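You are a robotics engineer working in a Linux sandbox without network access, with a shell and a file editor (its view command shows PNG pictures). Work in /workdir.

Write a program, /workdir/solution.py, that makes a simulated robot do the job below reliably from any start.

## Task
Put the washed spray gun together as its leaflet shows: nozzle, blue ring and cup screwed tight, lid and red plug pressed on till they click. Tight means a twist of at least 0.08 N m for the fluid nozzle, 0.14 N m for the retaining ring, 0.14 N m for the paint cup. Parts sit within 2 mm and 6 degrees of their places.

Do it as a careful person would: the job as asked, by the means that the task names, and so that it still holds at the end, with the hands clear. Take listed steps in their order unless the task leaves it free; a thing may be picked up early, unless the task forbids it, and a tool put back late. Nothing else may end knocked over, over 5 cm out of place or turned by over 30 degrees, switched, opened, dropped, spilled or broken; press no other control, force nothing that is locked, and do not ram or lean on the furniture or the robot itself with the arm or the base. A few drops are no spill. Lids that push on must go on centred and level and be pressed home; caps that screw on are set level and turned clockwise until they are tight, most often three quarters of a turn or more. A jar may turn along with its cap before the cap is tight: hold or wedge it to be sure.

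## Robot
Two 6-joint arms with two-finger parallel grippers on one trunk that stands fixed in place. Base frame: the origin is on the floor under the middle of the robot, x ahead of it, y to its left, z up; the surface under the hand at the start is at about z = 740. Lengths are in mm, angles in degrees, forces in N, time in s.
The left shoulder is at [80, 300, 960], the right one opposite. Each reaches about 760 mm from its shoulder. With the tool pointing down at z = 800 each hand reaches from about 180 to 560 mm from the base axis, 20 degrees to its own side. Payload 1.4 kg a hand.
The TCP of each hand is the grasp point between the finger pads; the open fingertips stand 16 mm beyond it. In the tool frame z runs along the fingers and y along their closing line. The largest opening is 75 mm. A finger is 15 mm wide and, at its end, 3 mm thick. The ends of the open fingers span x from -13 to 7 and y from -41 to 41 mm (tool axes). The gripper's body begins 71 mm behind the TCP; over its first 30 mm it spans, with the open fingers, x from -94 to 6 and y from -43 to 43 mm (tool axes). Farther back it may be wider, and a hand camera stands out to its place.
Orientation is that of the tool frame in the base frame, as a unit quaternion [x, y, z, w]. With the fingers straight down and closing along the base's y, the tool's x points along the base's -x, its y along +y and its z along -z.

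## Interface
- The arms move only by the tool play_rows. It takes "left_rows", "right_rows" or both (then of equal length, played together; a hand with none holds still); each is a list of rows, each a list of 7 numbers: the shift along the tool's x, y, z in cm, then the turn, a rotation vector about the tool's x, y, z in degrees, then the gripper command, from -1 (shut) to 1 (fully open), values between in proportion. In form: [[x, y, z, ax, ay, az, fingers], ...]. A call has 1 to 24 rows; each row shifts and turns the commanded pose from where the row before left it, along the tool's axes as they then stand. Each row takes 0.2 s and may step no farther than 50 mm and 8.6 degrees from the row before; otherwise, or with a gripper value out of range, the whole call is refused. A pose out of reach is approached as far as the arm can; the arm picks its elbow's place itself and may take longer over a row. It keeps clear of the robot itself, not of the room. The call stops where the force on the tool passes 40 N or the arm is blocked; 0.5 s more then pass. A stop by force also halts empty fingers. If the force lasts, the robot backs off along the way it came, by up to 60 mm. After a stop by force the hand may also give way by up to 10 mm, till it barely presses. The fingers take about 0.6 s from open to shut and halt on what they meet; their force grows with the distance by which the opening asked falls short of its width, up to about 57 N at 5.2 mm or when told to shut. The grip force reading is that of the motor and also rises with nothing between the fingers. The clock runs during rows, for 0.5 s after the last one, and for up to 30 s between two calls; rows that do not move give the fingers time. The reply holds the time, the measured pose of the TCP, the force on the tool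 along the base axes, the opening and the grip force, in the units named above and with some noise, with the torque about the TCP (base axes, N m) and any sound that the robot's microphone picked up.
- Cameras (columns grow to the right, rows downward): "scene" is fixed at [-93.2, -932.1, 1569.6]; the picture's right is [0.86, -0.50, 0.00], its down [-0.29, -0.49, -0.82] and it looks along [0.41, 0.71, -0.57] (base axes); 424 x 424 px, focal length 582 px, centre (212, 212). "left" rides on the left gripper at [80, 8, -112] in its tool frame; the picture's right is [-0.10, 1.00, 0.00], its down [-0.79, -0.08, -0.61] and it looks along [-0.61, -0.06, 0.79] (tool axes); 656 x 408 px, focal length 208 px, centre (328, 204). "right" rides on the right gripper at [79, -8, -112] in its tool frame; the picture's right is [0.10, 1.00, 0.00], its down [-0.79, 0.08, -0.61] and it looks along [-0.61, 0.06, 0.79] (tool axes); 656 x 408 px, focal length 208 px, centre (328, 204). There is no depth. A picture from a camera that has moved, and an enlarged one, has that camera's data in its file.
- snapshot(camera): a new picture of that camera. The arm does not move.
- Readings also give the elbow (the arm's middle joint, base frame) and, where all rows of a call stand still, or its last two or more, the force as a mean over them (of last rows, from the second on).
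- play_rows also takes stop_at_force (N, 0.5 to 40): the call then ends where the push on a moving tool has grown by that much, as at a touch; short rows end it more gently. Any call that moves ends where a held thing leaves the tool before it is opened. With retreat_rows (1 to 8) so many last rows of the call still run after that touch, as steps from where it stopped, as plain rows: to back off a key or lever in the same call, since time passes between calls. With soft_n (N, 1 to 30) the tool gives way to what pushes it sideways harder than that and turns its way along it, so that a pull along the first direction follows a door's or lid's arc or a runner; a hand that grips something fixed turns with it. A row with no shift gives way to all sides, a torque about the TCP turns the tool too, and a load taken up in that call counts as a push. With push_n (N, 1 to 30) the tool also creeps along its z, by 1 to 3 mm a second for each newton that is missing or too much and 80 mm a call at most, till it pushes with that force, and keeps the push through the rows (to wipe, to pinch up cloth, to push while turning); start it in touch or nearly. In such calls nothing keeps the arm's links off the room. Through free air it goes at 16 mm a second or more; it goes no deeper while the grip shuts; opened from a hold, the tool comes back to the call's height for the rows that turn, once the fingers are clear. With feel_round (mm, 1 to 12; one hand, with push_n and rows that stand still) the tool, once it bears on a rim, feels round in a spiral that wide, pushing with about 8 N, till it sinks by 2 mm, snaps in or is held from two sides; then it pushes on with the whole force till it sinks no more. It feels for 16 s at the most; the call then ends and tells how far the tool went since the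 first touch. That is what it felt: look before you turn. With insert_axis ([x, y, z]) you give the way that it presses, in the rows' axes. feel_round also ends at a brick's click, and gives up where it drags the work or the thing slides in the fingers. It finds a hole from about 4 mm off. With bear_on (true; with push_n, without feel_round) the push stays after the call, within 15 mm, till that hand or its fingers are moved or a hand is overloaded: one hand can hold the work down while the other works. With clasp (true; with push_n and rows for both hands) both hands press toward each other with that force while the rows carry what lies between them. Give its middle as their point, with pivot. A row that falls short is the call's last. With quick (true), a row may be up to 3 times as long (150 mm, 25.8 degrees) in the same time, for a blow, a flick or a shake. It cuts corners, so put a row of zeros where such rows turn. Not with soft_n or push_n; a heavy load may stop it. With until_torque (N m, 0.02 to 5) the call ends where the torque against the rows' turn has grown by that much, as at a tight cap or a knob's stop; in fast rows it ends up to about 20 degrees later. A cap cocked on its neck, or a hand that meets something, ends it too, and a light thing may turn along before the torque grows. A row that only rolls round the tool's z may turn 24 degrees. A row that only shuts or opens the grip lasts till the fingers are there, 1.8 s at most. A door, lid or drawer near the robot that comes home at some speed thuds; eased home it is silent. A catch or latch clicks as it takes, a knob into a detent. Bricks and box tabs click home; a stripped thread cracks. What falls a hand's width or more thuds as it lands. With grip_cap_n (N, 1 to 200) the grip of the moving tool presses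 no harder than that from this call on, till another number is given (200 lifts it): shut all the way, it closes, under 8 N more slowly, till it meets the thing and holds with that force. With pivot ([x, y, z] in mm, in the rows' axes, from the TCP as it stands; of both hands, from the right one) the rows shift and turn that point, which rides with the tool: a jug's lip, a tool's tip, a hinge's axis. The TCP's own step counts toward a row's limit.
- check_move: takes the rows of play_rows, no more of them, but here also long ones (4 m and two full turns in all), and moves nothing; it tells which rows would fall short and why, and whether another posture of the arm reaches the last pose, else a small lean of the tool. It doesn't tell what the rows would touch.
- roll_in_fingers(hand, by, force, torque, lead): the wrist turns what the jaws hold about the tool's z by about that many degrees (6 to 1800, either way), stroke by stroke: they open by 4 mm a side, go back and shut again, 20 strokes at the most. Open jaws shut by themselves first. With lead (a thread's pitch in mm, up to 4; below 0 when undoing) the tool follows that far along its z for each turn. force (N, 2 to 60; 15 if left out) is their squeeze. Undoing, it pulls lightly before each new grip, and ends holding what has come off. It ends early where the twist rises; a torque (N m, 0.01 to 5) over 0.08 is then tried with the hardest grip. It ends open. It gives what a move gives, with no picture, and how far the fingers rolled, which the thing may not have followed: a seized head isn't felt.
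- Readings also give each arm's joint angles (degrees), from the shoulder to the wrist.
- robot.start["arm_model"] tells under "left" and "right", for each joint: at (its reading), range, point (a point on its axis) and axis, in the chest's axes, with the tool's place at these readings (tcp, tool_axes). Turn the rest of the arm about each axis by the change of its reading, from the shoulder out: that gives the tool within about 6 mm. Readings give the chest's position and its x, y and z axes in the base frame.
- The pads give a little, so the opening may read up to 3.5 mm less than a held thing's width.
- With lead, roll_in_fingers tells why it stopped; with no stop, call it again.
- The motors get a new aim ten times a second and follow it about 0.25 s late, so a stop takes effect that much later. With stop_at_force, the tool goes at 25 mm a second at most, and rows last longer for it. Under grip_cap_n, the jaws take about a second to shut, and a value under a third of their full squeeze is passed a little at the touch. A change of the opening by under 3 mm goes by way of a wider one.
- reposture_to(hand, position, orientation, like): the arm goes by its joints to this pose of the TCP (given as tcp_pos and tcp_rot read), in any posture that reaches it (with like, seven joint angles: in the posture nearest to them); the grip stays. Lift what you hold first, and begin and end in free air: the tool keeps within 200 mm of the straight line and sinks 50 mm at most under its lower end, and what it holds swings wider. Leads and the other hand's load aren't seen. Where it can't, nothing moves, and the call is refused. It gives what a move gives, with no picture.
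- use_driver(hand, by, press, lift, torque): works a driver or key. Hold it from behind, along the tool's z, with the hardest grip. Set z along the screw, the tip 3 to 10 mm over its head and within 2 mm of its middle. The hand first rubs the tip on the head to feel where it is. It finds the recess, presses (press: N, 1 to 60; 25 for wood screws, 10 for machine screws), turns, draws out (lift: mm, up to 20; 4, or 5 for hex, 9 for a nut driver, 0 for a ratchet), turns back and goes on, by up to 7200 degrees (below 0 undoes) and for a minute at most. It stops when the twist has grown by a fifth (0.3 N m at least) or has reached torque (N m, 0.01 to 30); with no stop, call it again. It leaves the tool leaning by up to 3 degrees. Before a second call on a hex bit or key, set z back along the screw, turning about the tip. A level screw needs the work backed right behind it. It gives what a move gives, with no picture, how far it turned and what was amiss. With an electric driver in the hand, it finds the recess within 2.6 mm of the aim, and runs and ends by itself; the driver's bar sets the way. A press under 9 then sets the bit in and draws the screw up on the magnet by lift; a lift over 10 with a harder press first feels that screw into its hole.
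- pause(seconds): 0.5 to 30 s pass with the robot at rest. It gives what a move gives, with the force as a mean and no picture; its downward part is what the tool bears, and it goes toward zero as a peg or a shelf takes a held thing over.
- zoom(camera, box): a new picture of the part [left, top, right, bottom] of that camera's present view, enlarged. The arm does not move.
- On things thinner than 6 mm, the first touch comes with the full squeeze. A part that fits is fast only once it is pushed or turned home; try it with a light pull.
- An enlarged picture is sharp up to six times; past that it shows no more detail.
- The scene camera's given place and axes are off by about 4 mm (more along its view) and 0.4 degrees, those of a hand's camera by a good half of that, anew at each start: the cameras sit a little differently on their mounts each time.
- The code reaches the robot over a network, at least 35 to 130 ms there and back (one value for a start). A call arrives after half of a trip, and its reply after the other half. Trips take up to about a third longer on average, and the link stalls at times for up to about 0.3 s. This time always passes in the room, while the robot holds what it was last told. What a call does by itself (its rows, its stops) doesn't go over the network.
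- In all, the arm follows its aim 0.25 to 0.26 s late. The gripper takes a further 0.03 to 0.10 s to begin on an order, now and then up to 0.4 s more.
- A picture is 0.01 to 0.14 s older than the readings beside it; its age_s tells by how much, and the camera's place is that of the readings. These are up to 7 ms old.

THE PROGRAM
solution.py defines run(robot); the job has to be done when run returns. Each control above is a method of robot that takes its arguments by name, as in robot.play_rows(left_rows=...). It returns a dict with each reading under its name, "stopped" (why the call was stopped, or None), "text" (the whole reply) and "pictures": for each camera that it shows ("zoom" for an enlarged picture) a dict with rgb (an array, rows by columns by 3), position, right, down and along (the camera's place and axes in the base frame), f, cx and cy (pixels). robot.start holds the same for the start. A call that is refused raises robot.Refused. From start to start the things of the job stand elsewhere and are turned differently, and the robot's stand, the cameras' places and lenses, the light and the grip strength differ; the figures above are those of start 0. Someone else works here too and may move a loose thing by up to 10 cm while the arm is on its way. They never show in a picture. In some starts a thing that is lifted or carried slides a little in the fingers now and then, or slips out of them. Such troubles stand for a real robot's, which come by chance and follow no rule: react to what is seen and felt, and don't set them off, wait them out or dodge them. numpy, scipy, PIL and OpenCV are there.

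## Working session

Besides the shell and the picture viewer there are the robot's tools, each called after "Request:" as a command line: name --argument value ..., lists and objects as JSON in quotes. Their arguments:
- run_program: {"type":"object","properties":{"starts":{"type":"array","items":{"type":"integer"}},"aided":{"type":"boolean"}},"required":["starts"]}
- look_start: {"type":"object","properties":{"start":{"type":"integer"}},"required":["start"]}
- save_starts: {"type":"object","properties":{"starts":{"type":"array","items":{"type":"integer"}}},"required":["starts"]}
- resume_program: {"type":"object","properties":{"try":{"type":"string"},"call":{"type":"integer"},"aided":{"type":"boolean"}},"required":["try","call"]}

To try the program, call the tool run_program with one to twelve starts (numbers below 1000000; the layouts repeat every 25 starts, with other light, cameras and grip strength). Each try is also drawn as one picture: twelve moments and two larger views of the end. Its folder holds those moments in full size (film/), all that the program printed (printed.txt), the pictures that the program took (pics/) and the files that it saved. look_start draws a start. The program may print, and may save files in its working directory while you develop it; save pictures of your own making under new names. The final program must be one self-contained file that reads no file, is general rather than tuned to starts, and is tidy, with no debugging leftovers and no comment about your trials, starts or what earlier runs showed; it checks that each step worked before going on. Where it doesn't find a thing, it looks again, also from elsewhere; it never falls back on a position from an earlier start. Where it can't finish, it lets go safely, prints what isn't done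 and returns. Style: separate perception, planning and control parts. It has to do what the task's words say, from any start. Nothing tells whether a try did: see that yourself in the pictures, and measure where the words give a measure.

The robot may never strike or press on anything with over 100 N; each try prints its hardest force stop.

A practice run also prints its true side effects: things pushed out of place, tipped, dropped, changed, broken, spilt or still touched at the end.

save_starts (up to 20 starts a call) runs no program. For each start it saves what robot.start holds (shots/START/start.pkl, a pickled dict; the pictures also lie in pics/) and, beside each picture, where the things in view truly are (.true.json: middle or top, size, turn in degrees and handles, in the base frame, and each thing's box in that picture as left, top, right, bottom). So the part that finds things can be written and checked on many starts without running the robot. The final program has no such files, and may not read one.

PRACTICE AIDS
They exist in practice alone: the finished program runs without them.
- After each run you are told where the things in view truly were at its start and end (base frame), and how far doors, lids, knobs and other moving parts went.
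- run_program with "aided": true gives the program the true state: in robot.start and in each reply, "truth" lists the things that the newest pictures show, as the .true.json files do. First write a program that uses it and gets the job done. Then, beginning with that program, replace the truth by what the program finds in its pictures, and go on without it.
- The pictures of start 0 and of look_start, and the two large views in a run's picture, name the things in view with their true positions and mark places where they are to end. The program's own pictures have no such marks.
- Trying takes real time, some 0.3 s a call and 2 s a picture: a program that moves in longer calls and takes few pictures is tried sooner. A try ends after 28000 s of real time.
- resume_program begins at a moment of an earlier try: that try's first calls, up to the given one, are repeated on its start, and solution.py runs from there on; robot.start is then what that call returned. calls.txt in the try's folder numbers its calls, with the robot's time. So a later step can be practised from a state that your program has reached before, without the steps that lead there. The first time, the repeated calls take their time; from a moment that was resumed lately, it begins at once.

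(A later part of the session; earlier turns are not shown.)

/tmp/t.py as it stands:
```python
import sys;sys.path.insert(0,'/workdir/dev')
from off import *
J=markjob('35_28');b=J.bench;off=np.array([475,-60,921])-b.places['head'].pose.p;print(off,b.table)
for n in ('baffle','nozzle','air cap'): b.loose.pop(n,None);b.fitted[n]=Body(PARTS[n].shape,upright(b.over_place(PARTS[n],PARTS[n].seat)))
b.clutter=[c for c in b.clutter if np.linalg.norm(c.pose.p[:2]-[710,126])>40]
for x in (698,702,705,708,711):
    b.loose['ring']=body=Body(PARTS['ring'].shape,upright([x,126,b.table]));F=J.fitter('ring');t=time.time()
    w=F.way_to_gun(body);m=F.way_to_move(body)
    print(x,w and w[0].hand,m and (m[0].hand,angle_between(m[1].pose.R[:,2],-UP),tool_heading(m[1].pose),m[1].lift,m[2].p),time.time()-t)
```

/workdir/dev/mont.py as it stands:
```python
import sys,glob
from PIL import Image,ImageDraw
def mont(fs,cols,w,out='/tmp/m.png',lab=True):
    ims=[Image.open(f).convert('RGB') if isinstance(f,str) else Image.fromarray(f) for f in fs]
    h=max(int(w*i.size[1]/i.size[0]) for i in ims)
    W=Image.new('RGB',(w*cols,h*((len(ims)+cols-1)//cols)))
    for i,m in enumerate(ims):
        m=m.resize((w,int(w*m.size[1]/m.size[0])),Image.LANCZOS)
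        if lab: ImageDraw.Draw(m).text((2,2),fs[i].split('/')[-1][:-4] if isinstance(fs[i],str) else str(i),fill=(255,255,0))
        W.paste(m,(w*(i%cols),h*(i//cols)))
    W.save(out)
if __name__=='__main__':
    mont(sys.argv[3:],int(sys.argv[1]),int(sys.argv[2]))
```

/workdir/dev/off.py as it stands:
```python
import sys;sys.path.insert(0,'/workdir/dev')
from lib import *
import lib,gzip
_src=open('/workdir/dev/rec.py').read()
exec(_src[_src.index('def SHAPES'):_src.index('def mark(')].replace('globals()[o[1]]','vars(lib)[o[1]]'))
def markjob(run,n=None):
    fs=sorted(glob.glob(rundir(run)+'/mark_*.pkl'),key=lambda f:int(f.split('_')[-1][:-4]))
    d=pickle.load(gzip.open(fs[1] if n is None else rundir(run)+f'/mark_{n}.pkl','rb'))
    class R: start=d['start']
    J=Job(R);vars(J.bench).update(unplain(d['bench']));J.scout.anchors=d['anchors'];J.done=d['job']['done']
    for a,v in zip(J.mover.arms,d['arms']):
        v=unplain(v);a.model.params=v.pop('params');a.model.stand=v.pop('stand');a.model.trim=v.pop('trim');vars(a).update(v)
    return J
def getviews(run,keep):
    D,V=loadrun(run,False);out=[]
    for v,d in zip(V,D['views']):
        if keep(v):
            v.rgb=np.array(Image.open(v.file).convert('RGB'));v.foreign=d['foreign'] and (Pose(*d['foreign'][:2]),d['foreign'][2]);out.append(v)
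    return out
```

```bash
cd /workdir && cat src/n_scout.py src/p_job.py
```

```text
# =====================================================================================
# Control: looking round
# =====================================================================================

SWEEP = (       # poses of the left hand, mirrored for the right: x, y, z, heading, lean, roll
    (330, 300, 960, -10, 45, 0), (370, 150, 1030, -25, 55, 50), (290, 130, 940, -5, 50, -50), (330, 140, 960, -5, 0, 0),
    (400, 60, 990, -10, 20, 0), (340, 80, 1040, -45, 45, 0), (490, 170, 970, -5, 15, 0), (540, 260, 1010, 0, 55, 25),
    (480, 340, 1000, -30, 40, -40), (450, 400, 1020, -35, 60, -20), (380, 270, 950, -50, 20, 20), (280, 250, 1060, 15, 40, -30))


class Scout:
    """Moves the cameras about to find things, and keeps the bench up to date."""

    def __init__(self, mover, bench):
        self.mover, self.bench = mover, bench
        self.anchors = {}       # for a hand and a place on the gun: the joint angles and the trim at its last good look

    def sweep(self, shift):
        """Pictures of the bench from all round."""
        views = []
        for arm in self.mover.arms:
            side = SIDE[arm.hand]
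            arm.set_opening(arm.FULL_OPENING)
            for x, y, z, heading, lean, roll in SWEEP:
                planner = self.mover.planner(arm)
                q = planner.angles(Pose((np.array([x, y, z]) + shift) * [1, side, 1], tool_axes(side * heading, lean, side * roll)))
                path = planner.path(q) if q is not None and planner.clearance(q) > 10 else None
                if path and not arm.go_joints(path, rest=2):
                    views.append(arm.picture())
            self.mover.rest(arm)
        return views

    def calibrate(self, views):
        """Learns from the views where the hands truly are, how the table lies and what stands tall on it."""
        bench, models = self.bench, {arm.hand: arm.model for arm in self.mover.arms}
        sightings = match_tracks(views)
        if len(sightings) < 500:
            raise Trouble("the pictures show too little to go by")
        points = firm_points(views, sightings, *calibrate(models, views, sightings))
        bench.palettes = {hand: Palette([view for view in views if view.hand == hand], bench.table) for hand in HANDS}
        stand, bench.table = levelling(fit_table(views, bench.palettes, bench.table), np.array([450.0, 0.0]))
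        for model in models.values():
            model.stand = stand
        for view in views:
            view.tool, view.camera = stand @ view.tool, stand @ view.camera
        bench.boards = find_boards(stand.out(points), bench.table)

    def survey(self, attempt):
        """Finds the gun, if it is not yet known, and all that stands on the table; at each attempt from other places."""
        bench, views = self.bench, self.sweep(min(attempt, 1) * 25 * level_way(140 * attempt))
        if not bench.palettes:
            self.calibrate(views)
        if not bench.places:
            self.find_gun(Volume(views, bench.palettes, bench.table, [HEAD_BLOB.colour, INLET_BLOB.colour], Grid(3), 190))
        self.find_parts(Volume(views, bench.palettes, bench.table, [*COLOURS, "table"], Grid(3), 111))

    def find_gun(self, volume):
        shapes, (aside, higher) = {"head": HEAD, "inlet": INLET}, INLET_FROM_HEAD
        for _, *guesses in volume.gun_candidates():
            self.bench.places = {name: Body(shape, upright(guess)) for (name, shape), guess in zip(shapes.items(), guesses)}
            middle = np.mean(guesses, 0) - 15 * UP
            if all(self.aim_camera(arm, middle, (-10, 0, 10), (25, 35)) for arm in self.mover.arms):
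                fits = {name: spot_place([arm.picture_of(body.middle, 42) for arm in self.mover.arms], body.shape, body.pose.p)
                        for name, body in self.bench.places.items()}
                apart = fits["inlet"].body.pose.p - fits["head"].body.pose.p
                if min(fit.support for fit in fits.values()) > FAIR_SUPPORT and np.hypot(np.hypot(*apart[:2]) - aside, apart[2] - higher) < 4:
                    self.bench.places = {name: fit.body for name, fit in fits.items()}
                    return
        self.bench.places = {}
        raise Trouble("the gun is not to be seen")

    def find_parts(self, volume):
        bench = self.bench
        fixed = volume.covered(gun_obstacles(bench.gun), 8) | volume.covered(bench.boards, 12, range(10, 300, 20)) | (volume.seen[1] < 0.5)
        guesses = volume.guesses([part for name, part in PARTS.items() if name not in bench.fitted], fixed)
        guessed = {name: Body(PARTS[name].shape, upright(places[0])) for name, places in guesses.items()}
        bench.loose, bench.unknown = dict(guessed), []
        for name in sorted(guesses, key=lambda name: -guesses[name][0][1]):
            del bench.loose[name]
            body = next(filter(None, (self.find_part(PARTS[name], guess) for guess in guesses[name])), None)
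            if body is None:
                bench.unknown.append(guessed[name])
                continue
            bench.loose[name] = body
            if in_holder(PARTS[name], body, bench.table):
                bench.holders[name] = disc([*body.pose.p[:2], bench.table], 15, PARTS[name].holder[1])
        bench.unknown = [a for a in bench.unknown if all(np.hypot(*(a.middle - b.middle)[:2]) > a.shape.radius + 25 for b in bench.bodies())]
        standing = [body_obstacle(body) for name, body in bench.loose.items() if not in_holder(PARTS[name], body, bench.table)]
        bench.clutter = volume.clutter(fixed | volume.covered(standing, 8, (4, 14, 24)), bench.holders.values())

    def find_part(self, part, guess):
        """The part as it rests near a guessed place, or None; looked at closely, from two sides if need be."""
        bench, span = self.bench, 10 + part.shape.radius / 2
        trials = [Body(part.shape, upright([*guess[:2], bench.table + foot])) for foot in part.feet]
        views, fair = [], []
        while len(views) < 2 and (view := self.view_of(Body(part.shape, upright(guess)), span + 4, *views)):
            views.append(view)
            fits = [self.spot(view, part, trial, span) for trial in trials]
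            fit = max(filter(None, fits), key=lambda fit: fit.support + 0.05 * (fit is fits[0]), default=None)
            if fit and fit.support > GOOD_SUPPORT:
                return fit.body
            fair += [fit] * bool(fit)
        fallen = views and spot_fallen(views, bench.palettes, part, trials[-1].pose.p, span, bench.bodies(part.name))
        fits = [fallen] * bool(fallen) + fair * (len(fair) == len(views))
        return max(fits, key=lambda fit: fit.support + 0.03 * (fit is not fallen)).body if fits else None

    def find_again(self, name):
        """Looks for a loose part about where it was. Returns whether it is there."""
        body = self.find_part(PARTS[name], self.bench.loose[name].middle - PARTS[name].shape.middle)
        if body:
            self.bench.loose[name] = body
        return body is not None

    def spot(self, view, part, guess, span):
        return spot_part(view, self.bench.palettes[view.hand], part, guess, span, self.bench.table, self.bench.bodies(part.name))

    def is_in_place(self, name):
        """Whether a loose part still rests where it did; looked at from two sides if need be."""
        body, views = self.bench.loose[name], []
        while len(views) < 2 and (view := self.view_of(body, 6, *views)):
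            if self.spot(view, PARTS[name], body, 6):
                return True
            views.append(view)
        return False

    def all_in_place(self, point):
        return all(self.is_in_place(name) for name, body in self.bench.loose.items() if np.linalg.norm(body.pose.p - point) < 200)

    def aim_camera(self, arm, point, asides, elevations, dislike=lambda eye: 0.0):
        """Sets a camera on a point, from about the side of its shoulder. Returns whether that could be done."""
        planner = self.mover.planner(arm)
        q = planner.viewpoint(point, planner.facing(point) + np.array(asides), elevations, (240, 280, 330, 390), dislike)
        path = None if q is None else planner.path(q)
        if path is not None and np.abs(q - arm.q).max() > 3:
            arm.go_joints(path)
        return path is not None and np.abs(q - arm.q).max() < 10

    def view_of(self, body, span, unlike=None):
        """An enlarged view of a body on the table, from another side than the view `unlike`; or None."""
        radius = body.shape.reach + span
        ball = body.middle + radius * np.vstack([np.eye(3), -np.eye(3)])
        for arm in self.mover.nearest_first(body.middle):
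            sight, wide = Planner(arm, self.bench.obstacles()), arm.wide_view()

            def dislike(eye):
                line = body.middle - eye
                if unlike and angle_between(line, body.middle - unlike.camera.p) < 25:
                    return np.inf
                return 2 * sight.blockage(eye, body) + max(angle_between(line, -UP) - 50, 0) / 40
            line = body.middle - wide.camera.p
            if np.linalg.norm(line) > 360 or angle_between(line, -UP) < 25 or dislike(wide.camera.p) > 0.3 or not in_sight(wide, ball).all():
                self.mover.rest(self.mover.other(arm))
                if not self.aim_camera(arm, body.middle, (0, -20, 20, -40, 40), (45, 58, 33), dislike):
                    continue
            return arm.picture_of(body.middle, radius)
        return None

    def face_gun(self, arm, point):
        """Sees to it that a hand's camera has a point of the gun well in view."""
        wide = arm.wide_view()
        line = point - wide.camera.p
        if np.linalg.norm(line) > 300 or angle_between(line, -UP) < 45 or not in_sight(wide, point + 15 * np.vstack([np.eye(3), -np.eye(3)])).all():
            self.mover.rest(self.mover.other(arm))
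            if not self.aim_camera(arm, point, (-10, 0, 10), (25, 35)):
                raise Trouble("the hand finds no place to look from")

    def post_watcher(self, arm, point, apart=60):
        """Sets the other hand's camera where it sees the point from the side of this one's."""
        watcher, facing = self.mover.other(arm), bearing(point - arm.wide_view().camera.p)

        def dislike(eye):
            return ((abs(wrap(bearing(point - eye) - facing)) - apart) / 30) ** 2
        if watcher.opening > 10:
            watcher.set_opening(4)
        if not self.aim_camera(watcher, point, range(-50, 51, 10), (20, 30), dislike):
            raise Trouble("the other hand finds no place to look from")

    def views_at_gun(self, arm, part, body):
        """Views from both hands of a body at the part's place, set right by that place; and what may hide the body."""
        place = self.bench.stack(part.place, part.name)
        beside = [self.bench.stack(name) for name in self.bench.places if name != part.place]
        heights = [b.pose.p[2] + z for b in (place, body) for z in (b.shape.bottom, b.shape.top)]
        middle = np.array([*place.pose.p[:2], (min(heights) + max(heights)) / 2])
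        views = []
        for looker in (arm, self.mover.other(arm)):
            view, other = looker.picture_of(middle, np.ptp(heights) / 2 + 14), self.mover.other(looker)
            view.foreign = (other.tool, other.opening)
            self.set_right(looker, view, part.place, place, beside + [body.shifted(1.5 * UP)])
            views.append(view)
        return views, beside + [place]

    def set_right(self, arm, view, name, place, others):
        """Trims an arm, and its view, by a place on the gun; the less the arm has moved since it last saw that, the less it can be off."""
        last_q, trim = self.anchors.get((arm.hand, name), (None, np.zeros(3)))
        view.camera, view.tool = (pose.shifted(trim - arm.model.trim) for pose in (view.camera, view.tool))
        moved = np.inf if last_q is None else np.abs(arm.q - last_q).max()
        shift = anchor(view, place, min(2 + moved / 12, 6), others) if moved > 0.2 else None
        if shift is not None:
            trim = trim + shift
            self.anchors[arm.hand, name] = arm.q, trim
        arm.model.trim = trim

    def find_held(self, arm, part):
        """Finds how the held part stands at the gun, and so how it lies in the fingers."""
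        for apart in (None, 40, 80):
            if apart:
                self.post_watcher(arm, arm.held.pose.p, apart)
            views, others = self.views_at_gun(arm, part, arm.held)
            spins = arm.held.spins(10) if apart else arm.held.turns(UP, (-6, 6) if part.shape.period else ())
            fit = relate(views, arm.held.turns(arm.tool.R[:, 1], (0, -8, 8, -16, 16, -24, 24)) + spins, (10, 10, 12), others)
            if fit.support > FAIR_SUPPORT:
                arm.held = fit.body
                return
        raise Trouble(f"the {part.name} is not to be seen in the fingers")

    def find_fitted(self, arm, part, apart=60, surely=False):
        """The part as it stands free on the gun, or None. surely: it takes more to be believed."""
        body = self.bench.fitted[part.name]
        self.post_watcher(arm, body.middle, apart)
        views, others = self.views_at_gun(arm, part, body)
        fit = relate(views, body.spins(), (3, 3, part.entry - part.seat + 2), others)
        return fit.body if fit.support > (GOOD_SUPPORT if surely else FAIR_SUPPORT) else None


# =====================================================================================
# The job
# =====================================================================================

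class Job:
    ATTEMPTS = 8

    def __init__(self, robot):
        self.bench = Bench(table=740.0)
        self.mover = Mover(robot, self.bench)
        self.scout = Scout(self.mover, self.bench)
        self.mishaps = (Trouble, robot.Refused, ValueError)
        self.done = []

    def fitter(self, name):
        return Fitter(self.mover, self.scout, self.bench, PARTS[name])

    def carry_out(self):
        for name in PARTS:
            if name not in self.done:
                if not self.keep_trying(self.fitter(name)):
                    break
                self.done.append(name)
        if len(self.done) == len(PARTS):
            self.try_to("line up the air cap", self.line_up_cap, 3.5)
        else:
            print("Not fitted:", ", ".join(name for name in PARTS if name not in self.done))
        self.try_to("take the hands away", self.clear_hands)

    def try_to(self, what, step, *arguments):
        """Returns whether the step worked, and says why if not."""
        try:
            step(*arguments)
            return True
        except self.mishaps as mishap:
            print(f"Could not {what}: {mishap}")
            return False

    def keep_trying(self, fitter):
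        """Returns whether the part could be fitted; if not, the hand is empty."""
        name = fitter.part.name
        for attempt in range(self.ATTEMPTS):
            if attempt:
                self.try_to("get clear", self.recover, fitter, attempt)
            if self.try_to(f"fit the {name}", self.mount, fitter, attempt):
                return True
        if fitter.holds and not (fitter.origin and self.try_to(f"put the {name} back", fitter.lay_down, fitter.origin)):
            self.try_to(f"let go of the {name}", fitter.withdraw)
        return False

    def mount(self, fitter, attempt):
        """Takes the part from wherever it is to its seat."""
        name = fitter.part.name
        if not fitter.holds and name not in self.bench.fitted:
            self.fetch(fitter, attempt)
        if fitter.holds:
            fitter.put_on()
        try:
            if name == "ring":
                self.line_up_cap(2.0)
            if not (fitter.fasten() and fitter.is_seated()):
                fitter.take_off()
                raise Trouble("it did not get to its seat")
            if name in ("air cap", "ring"):
                self.line_up_cap(2.0)
        except Missing as missing:
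            if missing.name == name:
                del self.bench.fitted[name]
            raise

    def fetch(self, fitter, attempt):
        """Gets the part into a hand. One that no hand can take to the gun as it rests is laid elsewhere first."""
        bench, name = self.bench, fitter.part.name
        if name not in bench.loose or not self.scout.all_in_place(bench.loose[name].pose.p):
            self.scout.survey(attempt)
        if name not in bench.loose:
            fitter.at_gun = bool(bench.places)
            raise Trouble("it is not to be seen")
        way = fitter.way_to_gun(bench.loose[name])
        if way is None and (move := fitter.way_to_move(bench.loose[name])):
            fitter.pick(*move[:2])
            fitter.lay_down(move[2])
            way = self.scout.find_again(name) and fitter.way_to_gun(bench.loose[name])
        if not way:
            raise Trouble("no hand can take it")
        fitter.pick(*way)

    def line_up_cap(self, within):
        """Turns the air cap till its horns are in line with the gun."""
        fitter = self.fitter("air cap")
        fitter.part = replace(fitter.part, pinch=14)
        for _ in range(5):
            self.scout.face_gun(fitter.arm, fitter.seat)
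            if not fitter.is_seated():
                raise Trouble("the air cap is not seated")
            angle = self.bench.out_of_line(self.bench.fitted["air cap"])
            if abs(angle) < within:
                return
            fitter.strokes(angle)
            within += 0.4
        raise Trouble("the air cap does not stay in line")

    def clear_hands(self):
        for arm in self.mover.arms:
            if self.mover.planner(arm).clearance(arm.q) < 10 or arm.grip == -1:
                arm.set_opening(arm.opening + 10)
                arm.lift(40)
        for arm in self.mover.arms:
            self.mover.rest(arm)

    def recover(self, fitter, attempt):
        """After some trouble: gets the hands into free air, and forgets what may no longer be so."""
        arm, part = fitter.arm, fitter.part
        if fitter.holds:
            if self.mover.planner(arm).clearance(arm.q) < 10:
                arm.lift(25, 20)
            self.mover.rest(self.mover.other(arm))
            if fitter.grasp.span and (attempt % 3 or not fitter.origin):
                return
            fitter.lay_down(fitter.origin)      # for a fresh grip
        self.bench.loose.pop(part.name, None)
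        if fitter.at_gun:                       # it may have fallen onto its place
            fitter.note_fitted(part.rest, 0.0)
            self.clear_hands()
            self.scout.face_gun(arm, fitter.seat)
            if not self.scout.find_fitted(arm, part, surely=True):
                del self.bench.fitted[part.name]
        else:
            self.clear_hands()


def run(robot):
    Job(robot).carry_out()
```

```bash
cd /workdir && cat src/o_fitter.py; cat dev/rec.py dev/x.py
```

```text
# =====================================================================================
# Control: fitting a part
# =====================================================================================

class Fitter:
    """One hand's work on one part, from the table to its seat on the gun."""
    HARD_GRIP = 45.0
    THREAD_TURNS = 3.0

    def __init__(self, mover, scout, bench, part):
        self.mover, self.scout, self.bench, self.part = mover, scout, bench, part
        self.arm, self.grasp = mover.nearest_first(self.seat)[0], None
        self.origin = None      # the tool's pose where it took the part from the table
        self.at_gun = False     # whether the hand has brought the part over its place
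        self.turned = 0.0       # how far the part has been screwed on

    @property
    def holds(self):
        return self.arm.load is not None

    @property
    def seat(self):
        return self.bench.over_place(self.part, self.part.seat)

    @property
    def hover(self):
        """A height at which the part is well clear of the gun."""
        return self.bench.stack(self.part.place, self.part.name).shape.top + 22

    def planner(self, arm):
        return Planner(arm, self.bench.obstacles(self.part.name))

    # ---- taking

    def way_to_gun(self, body):
        """A hand and its grasp, with which the part can be taken from there to the gun; or None."""
        bench, part = self.bench, PARTS[self.part.name]
        self.part = part = replace(part, pinch=max(part.pinch, bench.table + 1 - body.lowest))
        yaw = bearing(bench.gun.R[:, 0]) if part.lined_up else None
        for arm, gap in itertools.product(self.mover.nearest_first(body.middle), (FINGER_GAP, 3.5)):
            if grasp := self.planner(arm).fitting_grasp(part, body, self.seat, self.hover - part.seat, yaw, gap):
                return arm, grasp
        return None

    def way_to_move(self, body):
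        """A hand, its grasp, and its pose at a place from which the part can be taken to the gun; or None."""
        for gap, arm in itertools.product((FINGER_GAP, 3.5, 2.0), self.mover.nearest_first(body.middle)):
            planner, spots = self.planner(arm), free_spots(self.bench, self.part.name, arm.chain.shoulder)
            for grasp in planner.moving_grasps(self.part, body, gap)[:3]:
                for place, pose in itertools.islice(planner.new_places(grasp, spots), 7):
                    if self.way_to_gun(place):
                        return arm, grasp, pose
        return None

    def reach_down(self, goal, lift):
        """Brings the open fingers from free air round the part."""
        self.arm.go_line(goal.shifted(lift))
        self.arm.feel_way(goal.shifted(unit(lift) * 3))
        if np.linalg.norm(self.arm.settle(goal, across=0.8)) > 3:
            raise Trouble(f"the fingers do not get round the {self.part.name}")

    def spot(self, span):
        body = self.bench.loose[self.part.name]
        fit = self.scout.spot(self.arm.picture_of(body.middle, body.shape.reach + span + 4), self.part, body, span)
        if fit is None:
            raise Trouble(f"the {self.part.name} is not where it was")
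        self.bench.loose[self.part.name] = fit.body
        return fit.body

    def pick(self, arm, grasp):
        self.arm, self.grasp = arm, grasp
        self.mover.rest(self.mover.other(arm))
        arm.set_opening(grasp.opening)
        self.mover.travel(arm, grasp.pose.shifted(grasp.lift))
        self.reach_down(grasp.on(self.spot(8)), grasp.lift)
        body = self.spot(2)
        arm.settle(grasp.on(body), across=0.8)
        arm.take(replace(self.part, width=grasp.width), body)
        del self.bench.loose[self.part.name]
        self.origin = arm.tool
        arm.feel_way(arm.raised(16))
        arm.go_line(self.origin.shifted(grasp.lift + UP * 16), 60)

    def lay_down(self, pose):
        """Leaves the held part on the table, with the tool in about this pose."""
        arm, lift = self.arm, self.grasp.lift[2]
        arm.model.trim, self.at_gun = np.zeros(3), False
        self.mover.travel(arm, pose.shifted(UP * lift))
        arm.go_line(pose.shifted(UP * 20), 40)
        arm.settle(pose.shifted(UP * 20), across=1.0, height=2.0)
        arm.touch_down(pose.shifted(-4 * UP))
        self.bench.loose[self.part.name] = straightened(arm.held)
        arm.set_opening(self.grasp.opening)
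        arm.lift(lift)

    def grip_fitted(self):
        """Takes hold of the part where it stands on the gun."""
        _, low, high = self.reach_fitted()
        body = self.bench.fitted[self.part.name]
        self.arm.take(self.part, body)
        self.grasp = Grasp(body, self.arm.tool, self.part.width, self.part.width + 2 * FINGER_GAP, 50 * UP, (low + high) / 2, (low, high))
        self.origin = None

    def take_off(self):
        """Takes the part from the gun again."""
        if self.turned:
            self.strokes(self.turned + 60)
        self.grip_fitted()
        if self.part.fit == "press":
            self.arm.squeeze(self.HARD_GRIP)
        self.arm.go_line(self.arm.raised(self.hover - 16 - self.height), 15, free=False, stop_at_force=25)
        if self.height < self.part.rest + 5:
            self.withdraw()
            raise Trouble(f"the {self.part.name} does not come off")
        del self.bench.fitted[self.part.name]
        self.turned, self.at_gun = 0.0, True

    # ---- setting on

    def holding(self, height):
        """The tool's pose in which the held part stands upright at this height over its place."""
        tool, held = self.arm.tool, self.arm.held
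        level = swing(held.axis, UP)
        tool = tool.turned(level, held.pose.p)
        heading = self.grasp.put
        if self.part.lined_up:
            wanted = tool_heading(tool) + self.bench.out_of_line(held.turned(level))
            heading = np.clip(heading + wrap(wanted - heading, 180), *self.grasp.span)
        tool = tool.turned(UP * wrap(heading - tool_heading(tool)), held.pose.p)
        return tool.shifted(self.bench.over_place(self.part, height) - held.pose.p)

    @property
    def height(self):
        return self.bench.bearings(self.part, self.arm.held)[1] + self.arm.give

    def bring(self):
        self.mover.travel(self.arm, self.holding(self.hover))
        self.scout.post_watcher(self.arm, self.bench.over_place(self.part, self.hover - 22))
        self.scout.find_held(self.arm, self.part)
        self.at_gun = True
        self.arm.settle(self.holding(self.hover - 16), self.arm.load.pose.p, across=1.0, height=2.0)

    def line_up(self, height):
        """Holds the part over its place till the cameras agree that it is."""
        for _ in range(3):
            self.arm.settle(self.holding(height), self.arm.load.pose.p)
            self.scout.find_held(self.arm, self.part)
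            aside, _, tilt = self.bench.bearings(self.part, self.arm.held)
            if aside < 1.3 and tilt < 2:
                return

    def lower(self):
        """Lowers the part to where it rests, feeling round where it meets a rim."""
        part = self.part
        for _ in range(3):
            self.arm.touch_down(self.holding(part.rest - 2.5 * (part.pinch > 0)))
            jam = self.height
            if jam < part.rest + min(3.2, 0.55 * (part.entry - part.rest)):
                return
            self.arm.feel_in(8 if part.fit == "press" else 5)
            if self.height > jam - 1.5:
                return

    def set_on(self):
        """Gets the held part down to where it rests on the gun."""
        arm, part = self.arm, self.part
        for _ in range(3):
            self.line_up(part.entry + 3)
            self.lower()
            self.scout.find_held(arm, part)
            _, reached, tilt = self.bench.bearings(part, arm.held)
            if reached < part.rest + 2.2 and tilt < 5:
                return
            arm.go_line(arm.raised(self.hover - 16 - reached), 20, free=False, stop_at_force=20)
            self.scout.find_held(arm, part)
        raise Trouble(f"the {part.name} does not go on")

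    def press_home(self):
        """Presses till the part clicks, and eases off without ever pulling."""
        arm, top = self.arm, self.arm.tool
        arm.squeeze(self.HARD_GRIP)
        depth = max(arm.force[2], 0) / 2
        while not arm.clicked and arm.force[2] < 28 and depth < 25:
            depth += 2
            arm.follow([top.shifted(-UP * depth)], free=False, rest=2)
        while arm.force[2] > 13 and depth > 0:
            depth -= 1.5
            arm.follow([top.shifted(-UP * depth)], free=False)

    def withdraw(self):
        """Opens the fingers and lifts them off the gun."""
        arm = self.arm
        arm.set_opening(self.part.width + 2 * FINGER_GAP)
        stack = self.bench.stack(self.part.place)
        arm.lift(stack.pose.p[2] + stack.shape.top + 20 - arm.tool.out(FINGER_CORNER)[2])

    def note_fitted(self, height, yaw):
        """Notes the part as standing upright on the gun."""
        place = self.bench.over_place(self.part, np.clip(height, self.part.seat, self.part.rest))
        self.bench.fitted[self.part.name] = Body(self.part.shape, upright(place, yaw))
        self.at_gun = False

    def let_go(self, height):
        """Leaves the held part on the gun, where it should now stand at this height."""
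        self.note_fitted(height, self.arm.held.yaw)
        self.withdraw()

    def put_on(self):
        """Gets the held part onto the gun, and lets go of it."""
        part = self.part
        self.bring()
        self.arm.clicked = False
        self.set_on()
        if part.fit == "press":
            self.press_home()
        else:
            self.arm.ease_off()
        if part.fit == "screw":
            self.start_thread()
        self.let_go(part.rest if part.fit == "screw" else part.seat)

    def fasten(self):
        """Screws the part tight, or presses it again if it has not clicked. Returns whether it is fast."""
        if self.part.fit == "screw":
            return self.strokes(-5 * 360)
        if self.part.fit == "press" and not self.arm.clicked:
            self.grip_fitted()
            self.press_home()
            self.let_go(self.part.seat)
        return self.part.fit == "set" or self.arm.clicked

    # ---- turning

    def start_thread(self):
        """The first stroke, in the grip that brought the part."""
        self.mover.rest(self.mover.other(self.arm))
        start = self.holding(self.part.rest - 1.5)
        self.turned = tool_heading(start) - self.grasp.span[0]
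        self.arm.go_round(start, self.arm.held.pose.p, -self.turned, free=False, until_torque=self.part.torque)
        self.arm.ease_off()

    def reach_fitted(self):
        """Brings the open fingers of the hand that can best turn the fitted part round it.

        Returns the lean of that hand, and the lowest and highest heading that it can have.
        """
        bench, part = self.bench, self.part
        lift = UP * (bench.stack(part.place).shape.top + 20 - part.seat - part.pinch)
        for arm in self.mover.nearest_first(self.seat):
            if turning := self.planner(arm).best_turning(part, self.seat, lift[2]):
                break
        else:
            raise Trouble(f"there is no room to turn the {part.name}")
        self.arm, (lean, low, high) = arm, turning
        self.mover.rest(self.mover.other(arm))
        arm.set_opening(part.width + 2 * FINGER_GAP)
        self.mover.travel(arm, grasp_pose(part, self.seat, (low + high) / 2, lean).shifted(lift))
        bench.fitted[part.name] = body = self.look()
        if bench.bearings(part, body)[1] < part.rest + 2:
            self.note_fitted(bench.bearings(part, body)[1], body.yaw)
        self.mover.rest(self.mover.other(arm))
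        foot, middle = bench.fitted[part.name].pose.p, (low + high) / 2
        self.reach_down(grasp_pose(part, foot, middle + part.by_flats * wrap(body.yaw - middle, 60), lean), lift + self.seat - foot)
        return turning

    def strokes(self, angle):
        """Turns the part where it stands on the gun by this angle (clockwise if negative), stroke by stroke.

        Ends early where a screwed part resists in two strokes running, and returns whether it did.
        """
        lean, low, high = self.reach_fitted()
        arm, part = self.arm, self.part
        way, end, resisted = np.sign(angle), tool_heading(arm.tool), 0
        while angle * way > 0.5 and resisted < 2:
            body = self.bench.fitted[part.name]
            stroke = min(angle * way, high - low)
            start = (low + high) / 2 - way * stroke / 2
            start += part.by_flats * way * ((way * (body.yaw - start) + 5) % 60 - 5)
            pose = grasp_pose(part, body.pose.p, start, lean)
            arm.go_round(grasp_pose(part, body.pose.p, end, lean), body.pose.p, start - end, step=8)
            arm.settle(pose, across=1.0, height=1.2)
            asked = np.clip(start + way * stroke, low, high) - start
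            turned, resists = self.stroke(pose, body, asked, gently=resisted > 0)
            resisted = (resisted + 1 if abs(turned) < 30 else 1) if resists else 0
            angle, end = angle - (way * max(way * turned, 20) if part.fit == "screw" else angle), start + turned
        self.withdraw()
        self.mover.travel(arm, arm.tool.turned(UP * ((low + high) / 2 - tool_heading(arm.tool)), self.seat))
        return resisted == 2

    def stroke(self, pose, body, angle, gently):
        """Grips the part in this pose, turns it and lets go. Returns how far the hand turned, and whether the part resisted."""
        arm, part = self.arm, self.part
        screwed, height = part.fit == "screw", self.bench.bearings(part, body)[1]
        lead = screwed * (part.rest - part.seat) / self.THREAD_TURNS / 360
        arm.grip_part(part, self.HARD_GRIP if screwed else part.squeeze)
        before = tool_heading(arm.tool)
        stopped = arm.go_round(pose, body.pose.p, angle, -lead * angle, step=3 if gently else 6, free=False,
                               until_torque=(part.torque or 0.3) * (2 if angle > 0 else 1))
        turned = wrap(tool_heading(arm.tool) - before)
        self.turned = max(self.turned - screwed * turned, 0.0)
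        arm.set_opening(part.width + 2 * FINGER_GAP)
        self.note_fitted(height + lead * turned, tool_heading(arm.tool) if part.by_flats else body.yaw + turned)
        return turned, "torque" in (stopped or "")

    # ---- checking

    def look(self, good=lambda body: True):
        """The part as it stands on the gun; seen from another side too, if it seems amiss."""
        seen = None
        for apart in (60, 40, 80):
            seen = self.scout.find_fitted(self.arm, self.part, apart) or seen
            if seen and good(seen):
                break
        if seen is None:
            raise Missing(self.part.name)
        return seen

    def sits(self, body):
        part = self.part
        aside, height, tilt = self.bench.bearings(part, body)
        proud = 0.9 * (part.rest - part.seat) if part.fit == "press" else 1.7
        return aside < 2.6 and -1.7 < height - part.seat < proud and tilt < 4.5

    def is_seated(self):
        part, body = self.part, self.look(self.sits)
        self.bench.fitted[part.name] = body
        if self.sits(body):
            loosely = part.fit == "set" and self.bench.bearings(part, body)[0] > 0.8
            self.bench.fitted[part.name] = Body(part.shape, upright([*(body.pose.p if loosely else self.seat)[:2], self.seat[2]], body.yaw))
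        return self.sits(body)

import pickle,glob,traceback,time,functools
from PIL import Image
np.set_printoptions(precision=2,suppress=True,linewidth=250)
LOG=[];VIEWS=[];BASE=[0];SHOTS=[];DEPTH=[0];CUR={};LF=[None]
def log(*a):
    if LF[0] is None: LF[0]=open('log.txt','w')
    print('%4d'%(BASE[0]+len(LOG))+' '*DEPTH[0],*a,file=LF[0],flush=True)
class Rec:
    def __init__(s,robot,start=None): s.r=robot; s.start=start or robot.start; s.Refused=robot.Refused; s.truth=robot.start.get('truth')
    def __getattr__(s,n):
        f=getattr(s.r,n)
        def g(**k):
            o=f(**k)
            LOG.append((n,k,{a:b for a,b in o.items() if a!='pictures'}))
            if 'truth' in o: s.truth=o['truth']
            if 'left the tool' in o.get('text',''): log('EVENT slip',[tr(n) for n in PARTS if n not in CUR['J'].done][:1])
            for l in o.get('text','').split('\n'):
                if l and not l.startswith(('t:','left_','right_','chest','picture','zoom','taken')) and 'allow a turn' not in l and 'first touch' not in l and 'cx and cy' not in l and 'taken' not in l: log('   >>',l[:160].replace('; the commanded pose is now the measured one',''))
            return o
        return g
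_pic=Arm.picture
def _picture(s,box=None):
    v=_pic(s,box); v.call=BASE[0]+len(LOG); VIEWS.append(v)
    for o in VIEWS[:-45]: o.rgb=None
    return v
Arm.picture=_picture
def SHAPES(): return {**{n:p.shape for n,p in PARTS.items()},'head':HEAD,'inlet':INLET}
def sname(sh): return next((n for n,s in SHAPES().items() if s is sh),None)
def plain(o):
    if isinstance(o,Shape): return ('S',sname(o),o.profile)
    if type(o).__name__ in ('Pose','Body','Obstacle','Grasp','Palette','Bench','Stack'): return ('O',type(o).__name__,{k:plain(v) for k,v in vars(o).items()})
    if isinstance(o,dict): return {k:plain(v) for k,v in o.items()}
    if isinstance(o,list): return [plain(v) for v in o]
    return o
def unplain(o):
    if isinstance(o,tuple) and o and isinstance(o[0],str):
        if o[0]=='S': return SHAPES()[o[1]] if o[1] else Shape(o[2],rims=())
        if o[0]=='O': c=globals()[o[1]];x=c.__new__(c);vars(x).update(unplain(o[2]));return x
    if isinstance(o,dict): return {k:unplain(v) for k,v in o.items()}
    if isinstance(o,list): return [unplain(v) for v in o]
    return o
def mark(J,tag):
    n=BASE[0]+len(LOG);log('== mark',tag,'call',n,'t',LOG and LOG[-1][2].get('t'),'cpu',round(time.process_time()))
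    st={k:v for k,v in J.mover.arms[0].robot.start.items()}
    st['pictures']={k:{**v,'rgb':np.zeros_like(v['rgb'])} for k,v in st['pictures'].items()}
    import gzip
    pickle.dump(dict(n=n,start=st,anchors=J.scout.anchors,bench=plain(vars(J.bench)),job={k:plain(v) for k,v in vars(J).items() if k not in('bench','mover','scout','mishaps')},arms=[plain({**{k:v for k,v in vars(a).items() if k not in('robot','model','chain')},'params':a.model.params,'stand':a.model.stand,'trim':a.model.trim}) for a in J.mover.arms]),gzip.open(f'mark_{n}.pkl','wb'))
def restore(robot,run,n):
    import gzip
    d=pickle.load(gzip.open(f'/workdir/runs/{run}/mark_{n}.pkl','rb'));BASE[0]=d['n']
    J=Job(Rec(robot,d['start']));vars(J.bench).update(unplain(d['bench']));vars(J).update(unplain(d['job']));J.scout.anchors=d['anchors']
    for a,v in zip(J.mover.arms,d['arms']):
        v=unplain(v);a.model.params=v.pop('params');a.model.stand=v.pop('stand');a.model.trim=v.pop('trim');vars(a).update(v)
    return J
def show(views,bodies,text=''):
    for v in views:
        im=v.rgb.copy()
        for b,col in zip(bodies,[(255,0,255),(0,255,255)]+[(255,255,0)]*9):
            _,px,_=seen_outline(v,b,1.2,[o for o in bodies if o is not b])
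            for p in px: cv2.circle(im,tuple(np.round(p*16).astype(int).tolist()),12,col,-1,cv2.LINE_AA,4)
        im=np.ascontiguousarray(im[::-1,::-1]);cv2.putText(im,f'{v.call} {text}',(4,22),0,.7,(255,255,0),2)
        Image.fromarray(im).save(f'shot{v.call:04d}.jpg',quality=88)
def dump():
    vs=[dict(f=v.f,centre=v.centre,hand=v.hand,q=v.q,slack=v.slack,opening=v.opening,tool=(v.tool.p,v.tool.R),camera=(v.camera.p,v.camera.R),call=v.call,foreign=v.foreign and (v.foreign[0].p,v.foreign[0].R,v.foreign[1])) for v in VIEWS]
    pickle.dump(dict(log=LOG,views=vs,cases=CASES),open('log.pkl','wb'))
CASES=[]
TN={'gasket':'head gasket','baffle':'air baffle','nozzle':'fluid nozzle','air cap':'air cap','ring':'retaining ring','filter':'stick filter','cup':'paint cup','strainer':'paint strainer','lid':'cup lid','plug':'vent plug'}
def tr(name):
    t=[t for t in CUR['J'].mover.arms[0].robot.truth or [] if TN.get(name)==t['name']]
    return 'TRUE %d %d %d y%d t%d'%(*t[0]['centre'][:2],t[0]['foot_top_z'][0],t[0]['yaw'],t[0]['tilt']) if t else ''
def short(o):
    if isinstance(o,Fit): return f'Fit({short(o.body)} s{o.support:.2f} n{o.count})'
    if isinstance(o,Body): return f'{sname(o.shape)}{o.pose.p} y{o.yaw:.1f} t{angle_between(o.axis,UP):.1f}'
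    if isinstance(o,Part): return o.name
    if isinstance(o,Arm): return o.hand
    if isinstance(o,Grasp): return f'Grasp({short(o.body)} take {tool_heading(o.pose):.0f} lean {np.degrees(np.arctan2(o.pose.R[:,2]@level_way(tool_heading(o.pose)),-o.pose.R[2,2])):.0f} open {o.opening} lift {o.lift} put {o.put:.0f} span {np.array(o.span).round()})'
    if isinstance(o,Pose): return f'P{o.p}'
    if isinstance(o,(float,np.floating)): return f'{o:.2f}'
    if isinstance(o,(list,tuple)): return '['+' '.join(short(x) for x in o[:4])+']'
    if isinstance(o,(int,str,bool,np.bool_,np.ndarray,np.integer)) or o is None: return str(o)
    return '_'
def trace(owner,name,after=None,enter=False):
    g=globals();f=g[name] if owner is None else getattr(owner,name,None)
    if f is None: return
    @functools.wraps(f)
    def w(*a,**k):
        if enter: log(name,*[short(x) for x in a[owner is not None:]]);DEPTH[0]+=1
        try: r=f(*a,**k)
        except Trouble as e: log('!!',name,e);raise
        finally: DEPTH[0]-=enter
        if after:
            t=after(r,*a,**k)
            if t is not None: log(name+':',t)
        return r
    if owner is None: g[name]=w
    else: setattr(owner,name,w)
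def rel(part,body):
    b=CUR['J'].bench;return f'{body.pose.p-b.over_place(part,0)} tilt {body.axis[:2]/RAD}'+(f' line {b.out_of_line(body):.1f}' if part.lined_up else '')
def st(F):
    a=F.arm;return (rel(F.part,a.held) if a.load else '')+f' F{a.force} T{a.torque[2]} op{a.opening} '+tr(F.part.name)
def _spot(r,view,palette,part,guess,span,*a):
    show([view],[r.body if r else guess],part.name+(' %.2f'%r.support if r else ' NONE'))
    return f'{part.name} {view.hand} guess {guess.pose.p} -> '+(f'{r.body.pose.p-guess.pose.p} y{r.body.yaw:.0f} s{r.support:.2f} n{r.count} c{CUR.get("c",0):.2f} ' if r else f'NONE ({short(CUR.get("fit"))} c{CUR.get("c",0):.2f}) ')+tr(part.name)
trace(None,'spot_part',_spot)
trace(None,'colour_match',lambda r,*a:CUR.update(c=r))
trace(None,'refine',lambda r,*a,**k:CUR.update(fit=r))
trace(None,'spot_place',lambda r,views,*a:(show(views,[r.body]),short(r))[1])
trace(None,'anchor',lambda r,view,place,span,*a:f'{view.hand} {r} span {span:.1f} s{CUR["fit"].support:.2f} n{CUR["fit"].count}')
def _relate(r,views,trials,spans,others):
    n=sname(r.body.shape);show(views,[r.body,others[-1]],n+' %.2f'%r.support)
    CASES.append(dict(calls=[v.call for v in views],trials=plain(trials),spans=spans,others=plain(others),out=plain(r.body),truth=tr(n)))
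    return f'{n} {rel(PARTS[n],r.body)} moved {r.body.pose.p-trials[0].pose.p} s{r.support:.2f} n{r.count} {tr(n)}'
trace(None,'relate',_relate)
for n in ('survey','find_gun','find_parts','all_in_place'): trace(Scout,n,enter=True)
trace(Scout,'calibrate',lambda r,s,v:f'{len(v)} views table {s.bench.table:.1f} boards {len(s.bench.boards)}')
trace(Scout,'find_parts',lambda r,s,v:'clutter '+' '.join(str(np.r_[o.pose.p[:2],2*np.array(o.half)].astype(int)) for o in s.bench.clutter))
trace(Scout,'aim_camera',lambda r,s,arm,point,*a:f'{arm.hand} {r} heading {bearing(point-arm.wide_view().camera.p):.0f} dist {np.linalg.norm(point-arm.wide_view().camera.p):.0f}')
for n in ('way_to_gun','way_to_move'): trace(Fitter,n,lambda r,F,*a:short(r))
trace(None,'spot_fallen',lambda r,views,pal,part,place,*a:(show(views,[r.body] if r else [],part.name+' fallen'),f'{part.name} {place} {short(r)} '+(f'h{bearing(r.body.axis):.0f} ' if r else '')+tr(part.name))[1])
trace(Arm,'feel_in',lambda r,a,*x:f'F{a.force}')
for n in ('take_off','lay_down','grip_fitted','pick','bring','set_on','line_up','lower','press_home','start_thread','let_go','strokes','is_seated'): trace(Fitter,n,lambda r,F,*a,**k:short(r)+' '+st(F),enter=n not in('lower','let_go'))
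trace(Fitter,'stroke',lambda r,F,pose,body,angle,gently:f'asked {angle:.0f} turned {r[0]:.0f} {r[1]} end F{LOG[-2][2][F.arm.hand+"_force"]} T{LOG[-2][2][F.arm.hand+"_wrist_torque"][2]} op{LOG[-2][2][F.arm.hand+"_opening"]} '+tr(F.part.name)+(' cap '+tr('air cap') if F.part.name=='ring' else ''))
trace(Arm,'take',lambda r,a,part,body:f'op{a.opening} F{a.force}')
trace(Arm,'settle',lambda r,a,*x,**k:None if np.linalg.norm(r)<1.7 else f'miss {r} F{a.force}')
trace(Job,'recover',enter=True)
trace(Planner,'best_turning',lambda r,*a:short(r))
_mount=Job.mount
def mount(J,F,*a):
    name=F.part.name
    if not F.holds and name not in J.bench.fitted: mark(J,name)
    log('MOUNT',name,*a);DEPTH[0]=1
    try: return _mount(J,F,*a)
    except Trouble as e: log('!! TROUBLE',name,e);raise
    except Exception: log('!! Error',traceback.format_exc());raise
    finally: DEPTH[0]=0
Job.mount=mount
_init=Job.__init__
def _jinit(J,robot): _init(J,robot);CUR['J']=J
Job.__init__=_jinit
_run=run
def run(robot):
    try:
        if RESUME: restore(robot,*RESUME).carry_out()
        else: _run(Rec(robot))
    except Exception: t=traceback.format_exc();log(t);print(t[-90:])
    log('END cpu',round(time.process_time()),CUR['J'].done);print('done',len(CUR['J'].done));dump()
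RESUME=None
```

```bash
cd /workdir && sed -i "s/class R: start=d\['start'\]/class R: start=d['start'];Refused=Exception/" dev/off.py && cat dev/lib.py | head -30 && timeout 500 python3 /tmp/t.py; cat dev/summ.py
```

```text
import glob,pickle,json,os,sys,time
_ns=globals()
for _f in sorted(glob.glob('/workdir/src/*.py')): exec(compile(open(_f).read(),_f,'exec'),_ns)
from PIL import Image
np.set_printoptions(precision=2,suppress=True,linewidth=200)
sys.path.insert(0,'/workdir/dev')
from mont import mont
def lastrun(): return sorted(glob.glob('/workdir/runs/*'))[-1]
def rundir(n):
    n=str(n).split('_');return glob.glob(f'/workdir/runs/{int(n[0]):03d}_'+(f'start{n[1]}' if len(n)>1 else '*'))[0]
def truth(s):
    T={}
    for c in ('scene','left','right'):
        d=json.load(open(f'/workdir/shots/{s}/pics/000_{c}.true.json'))
        for t in (d if isinstance(d,list) else d['things']): T[t['name']]=t
    return T
def loadrun(n,imgs=True):
    run=rundir(n);D=pickle.load(open(run+'/log.pkl','rb'));fs=[f for f in sorted(glob.glob(run+'/pics/*.png'),key=lambda f:int(os.path.basename(f).split('_')[0])) if not os.path.basename(f).startswith('000_')]
    fs=fs[len(fs)-len(D['views']):];V=[]
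    for d,f in zip(D['views'],fs):
        v=View(np.array(Image.open(f).convert('RGB')) if imgs else None,d['f'],d['centre'],d['hand'],d['q'],d['slack'],d['opening'],Pose(*d['tool']),Pose(*d['camera']));v.file=f;v.call=d['call'];V.append(v)
    return D,V
def draw(v,bodies,others=(),col=(255,0,255),up=1,crop=None):
    im=cv2.resize(v.rgb,None,fx=up,fy=up,interpolation=cv2.INTER_CUBIC)
    for b in bodies:
        _,px,_=seen_outline(v,b,.7,[o for o in list(others)+list(bodies) if o is not b])
        for p in (px+.5)*up-.5: cv2.circle(im,tuple(np.round(p*16).astype(int).tolist()),16,col,-1,cv2.LINE_AA,4)
    if crop:
        c,d=v.project(bodies[0].middle);r=crop*v.f/d*up;c=c*up
        im=cv2.warpAffine(im,np.array([[1,0,r-c[0]],[0,1,r-c[1]]]),(int(2*r),int(2*r)))
[9.36 1.35 4.94] 734.965771042056
698 None ('left', np.float64(56.0), np.float64(-15.255118703057777), array([ 0. ,  0. , 35.4]), array([323.75,   6.95, 763.32])) 6.298384189605713
702 None ('left', np.float64(56.0), np.float64(-15.164460899738444), array([ 0. ,  0. , 35.4]), array([323.75,   6.95, 763.32])) 5.90209174156189
705 None None 7.882013320922852
708 None None 8.057979583740234
711 None None 7.826990604400635
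import sys,glob,re
for r in sorted(glob.glob(f'/workdir/runs/{int(sys.argv[1]):03d}_*'),key=lambda r:int(re.findall(r'\d+',r)[-1])):
    try: L=open(r+'/log.txt').read().split('\n')
    except Exception: print(r,'no log');continue
    print('==',r.split('/')[-1],[l for l in L if ' END ' in l][-1:][0][:18] if any(' END ' in l for l in L) else 'no end')
    for l in L:
        if re.search(r'TROUBLE|EVENT|Error|>> (?!stopped in row \d+ \(\w+ hand\): the torque|heard: snap)',l): print('   ',re.sub(' +',' ',l)[:150])
```

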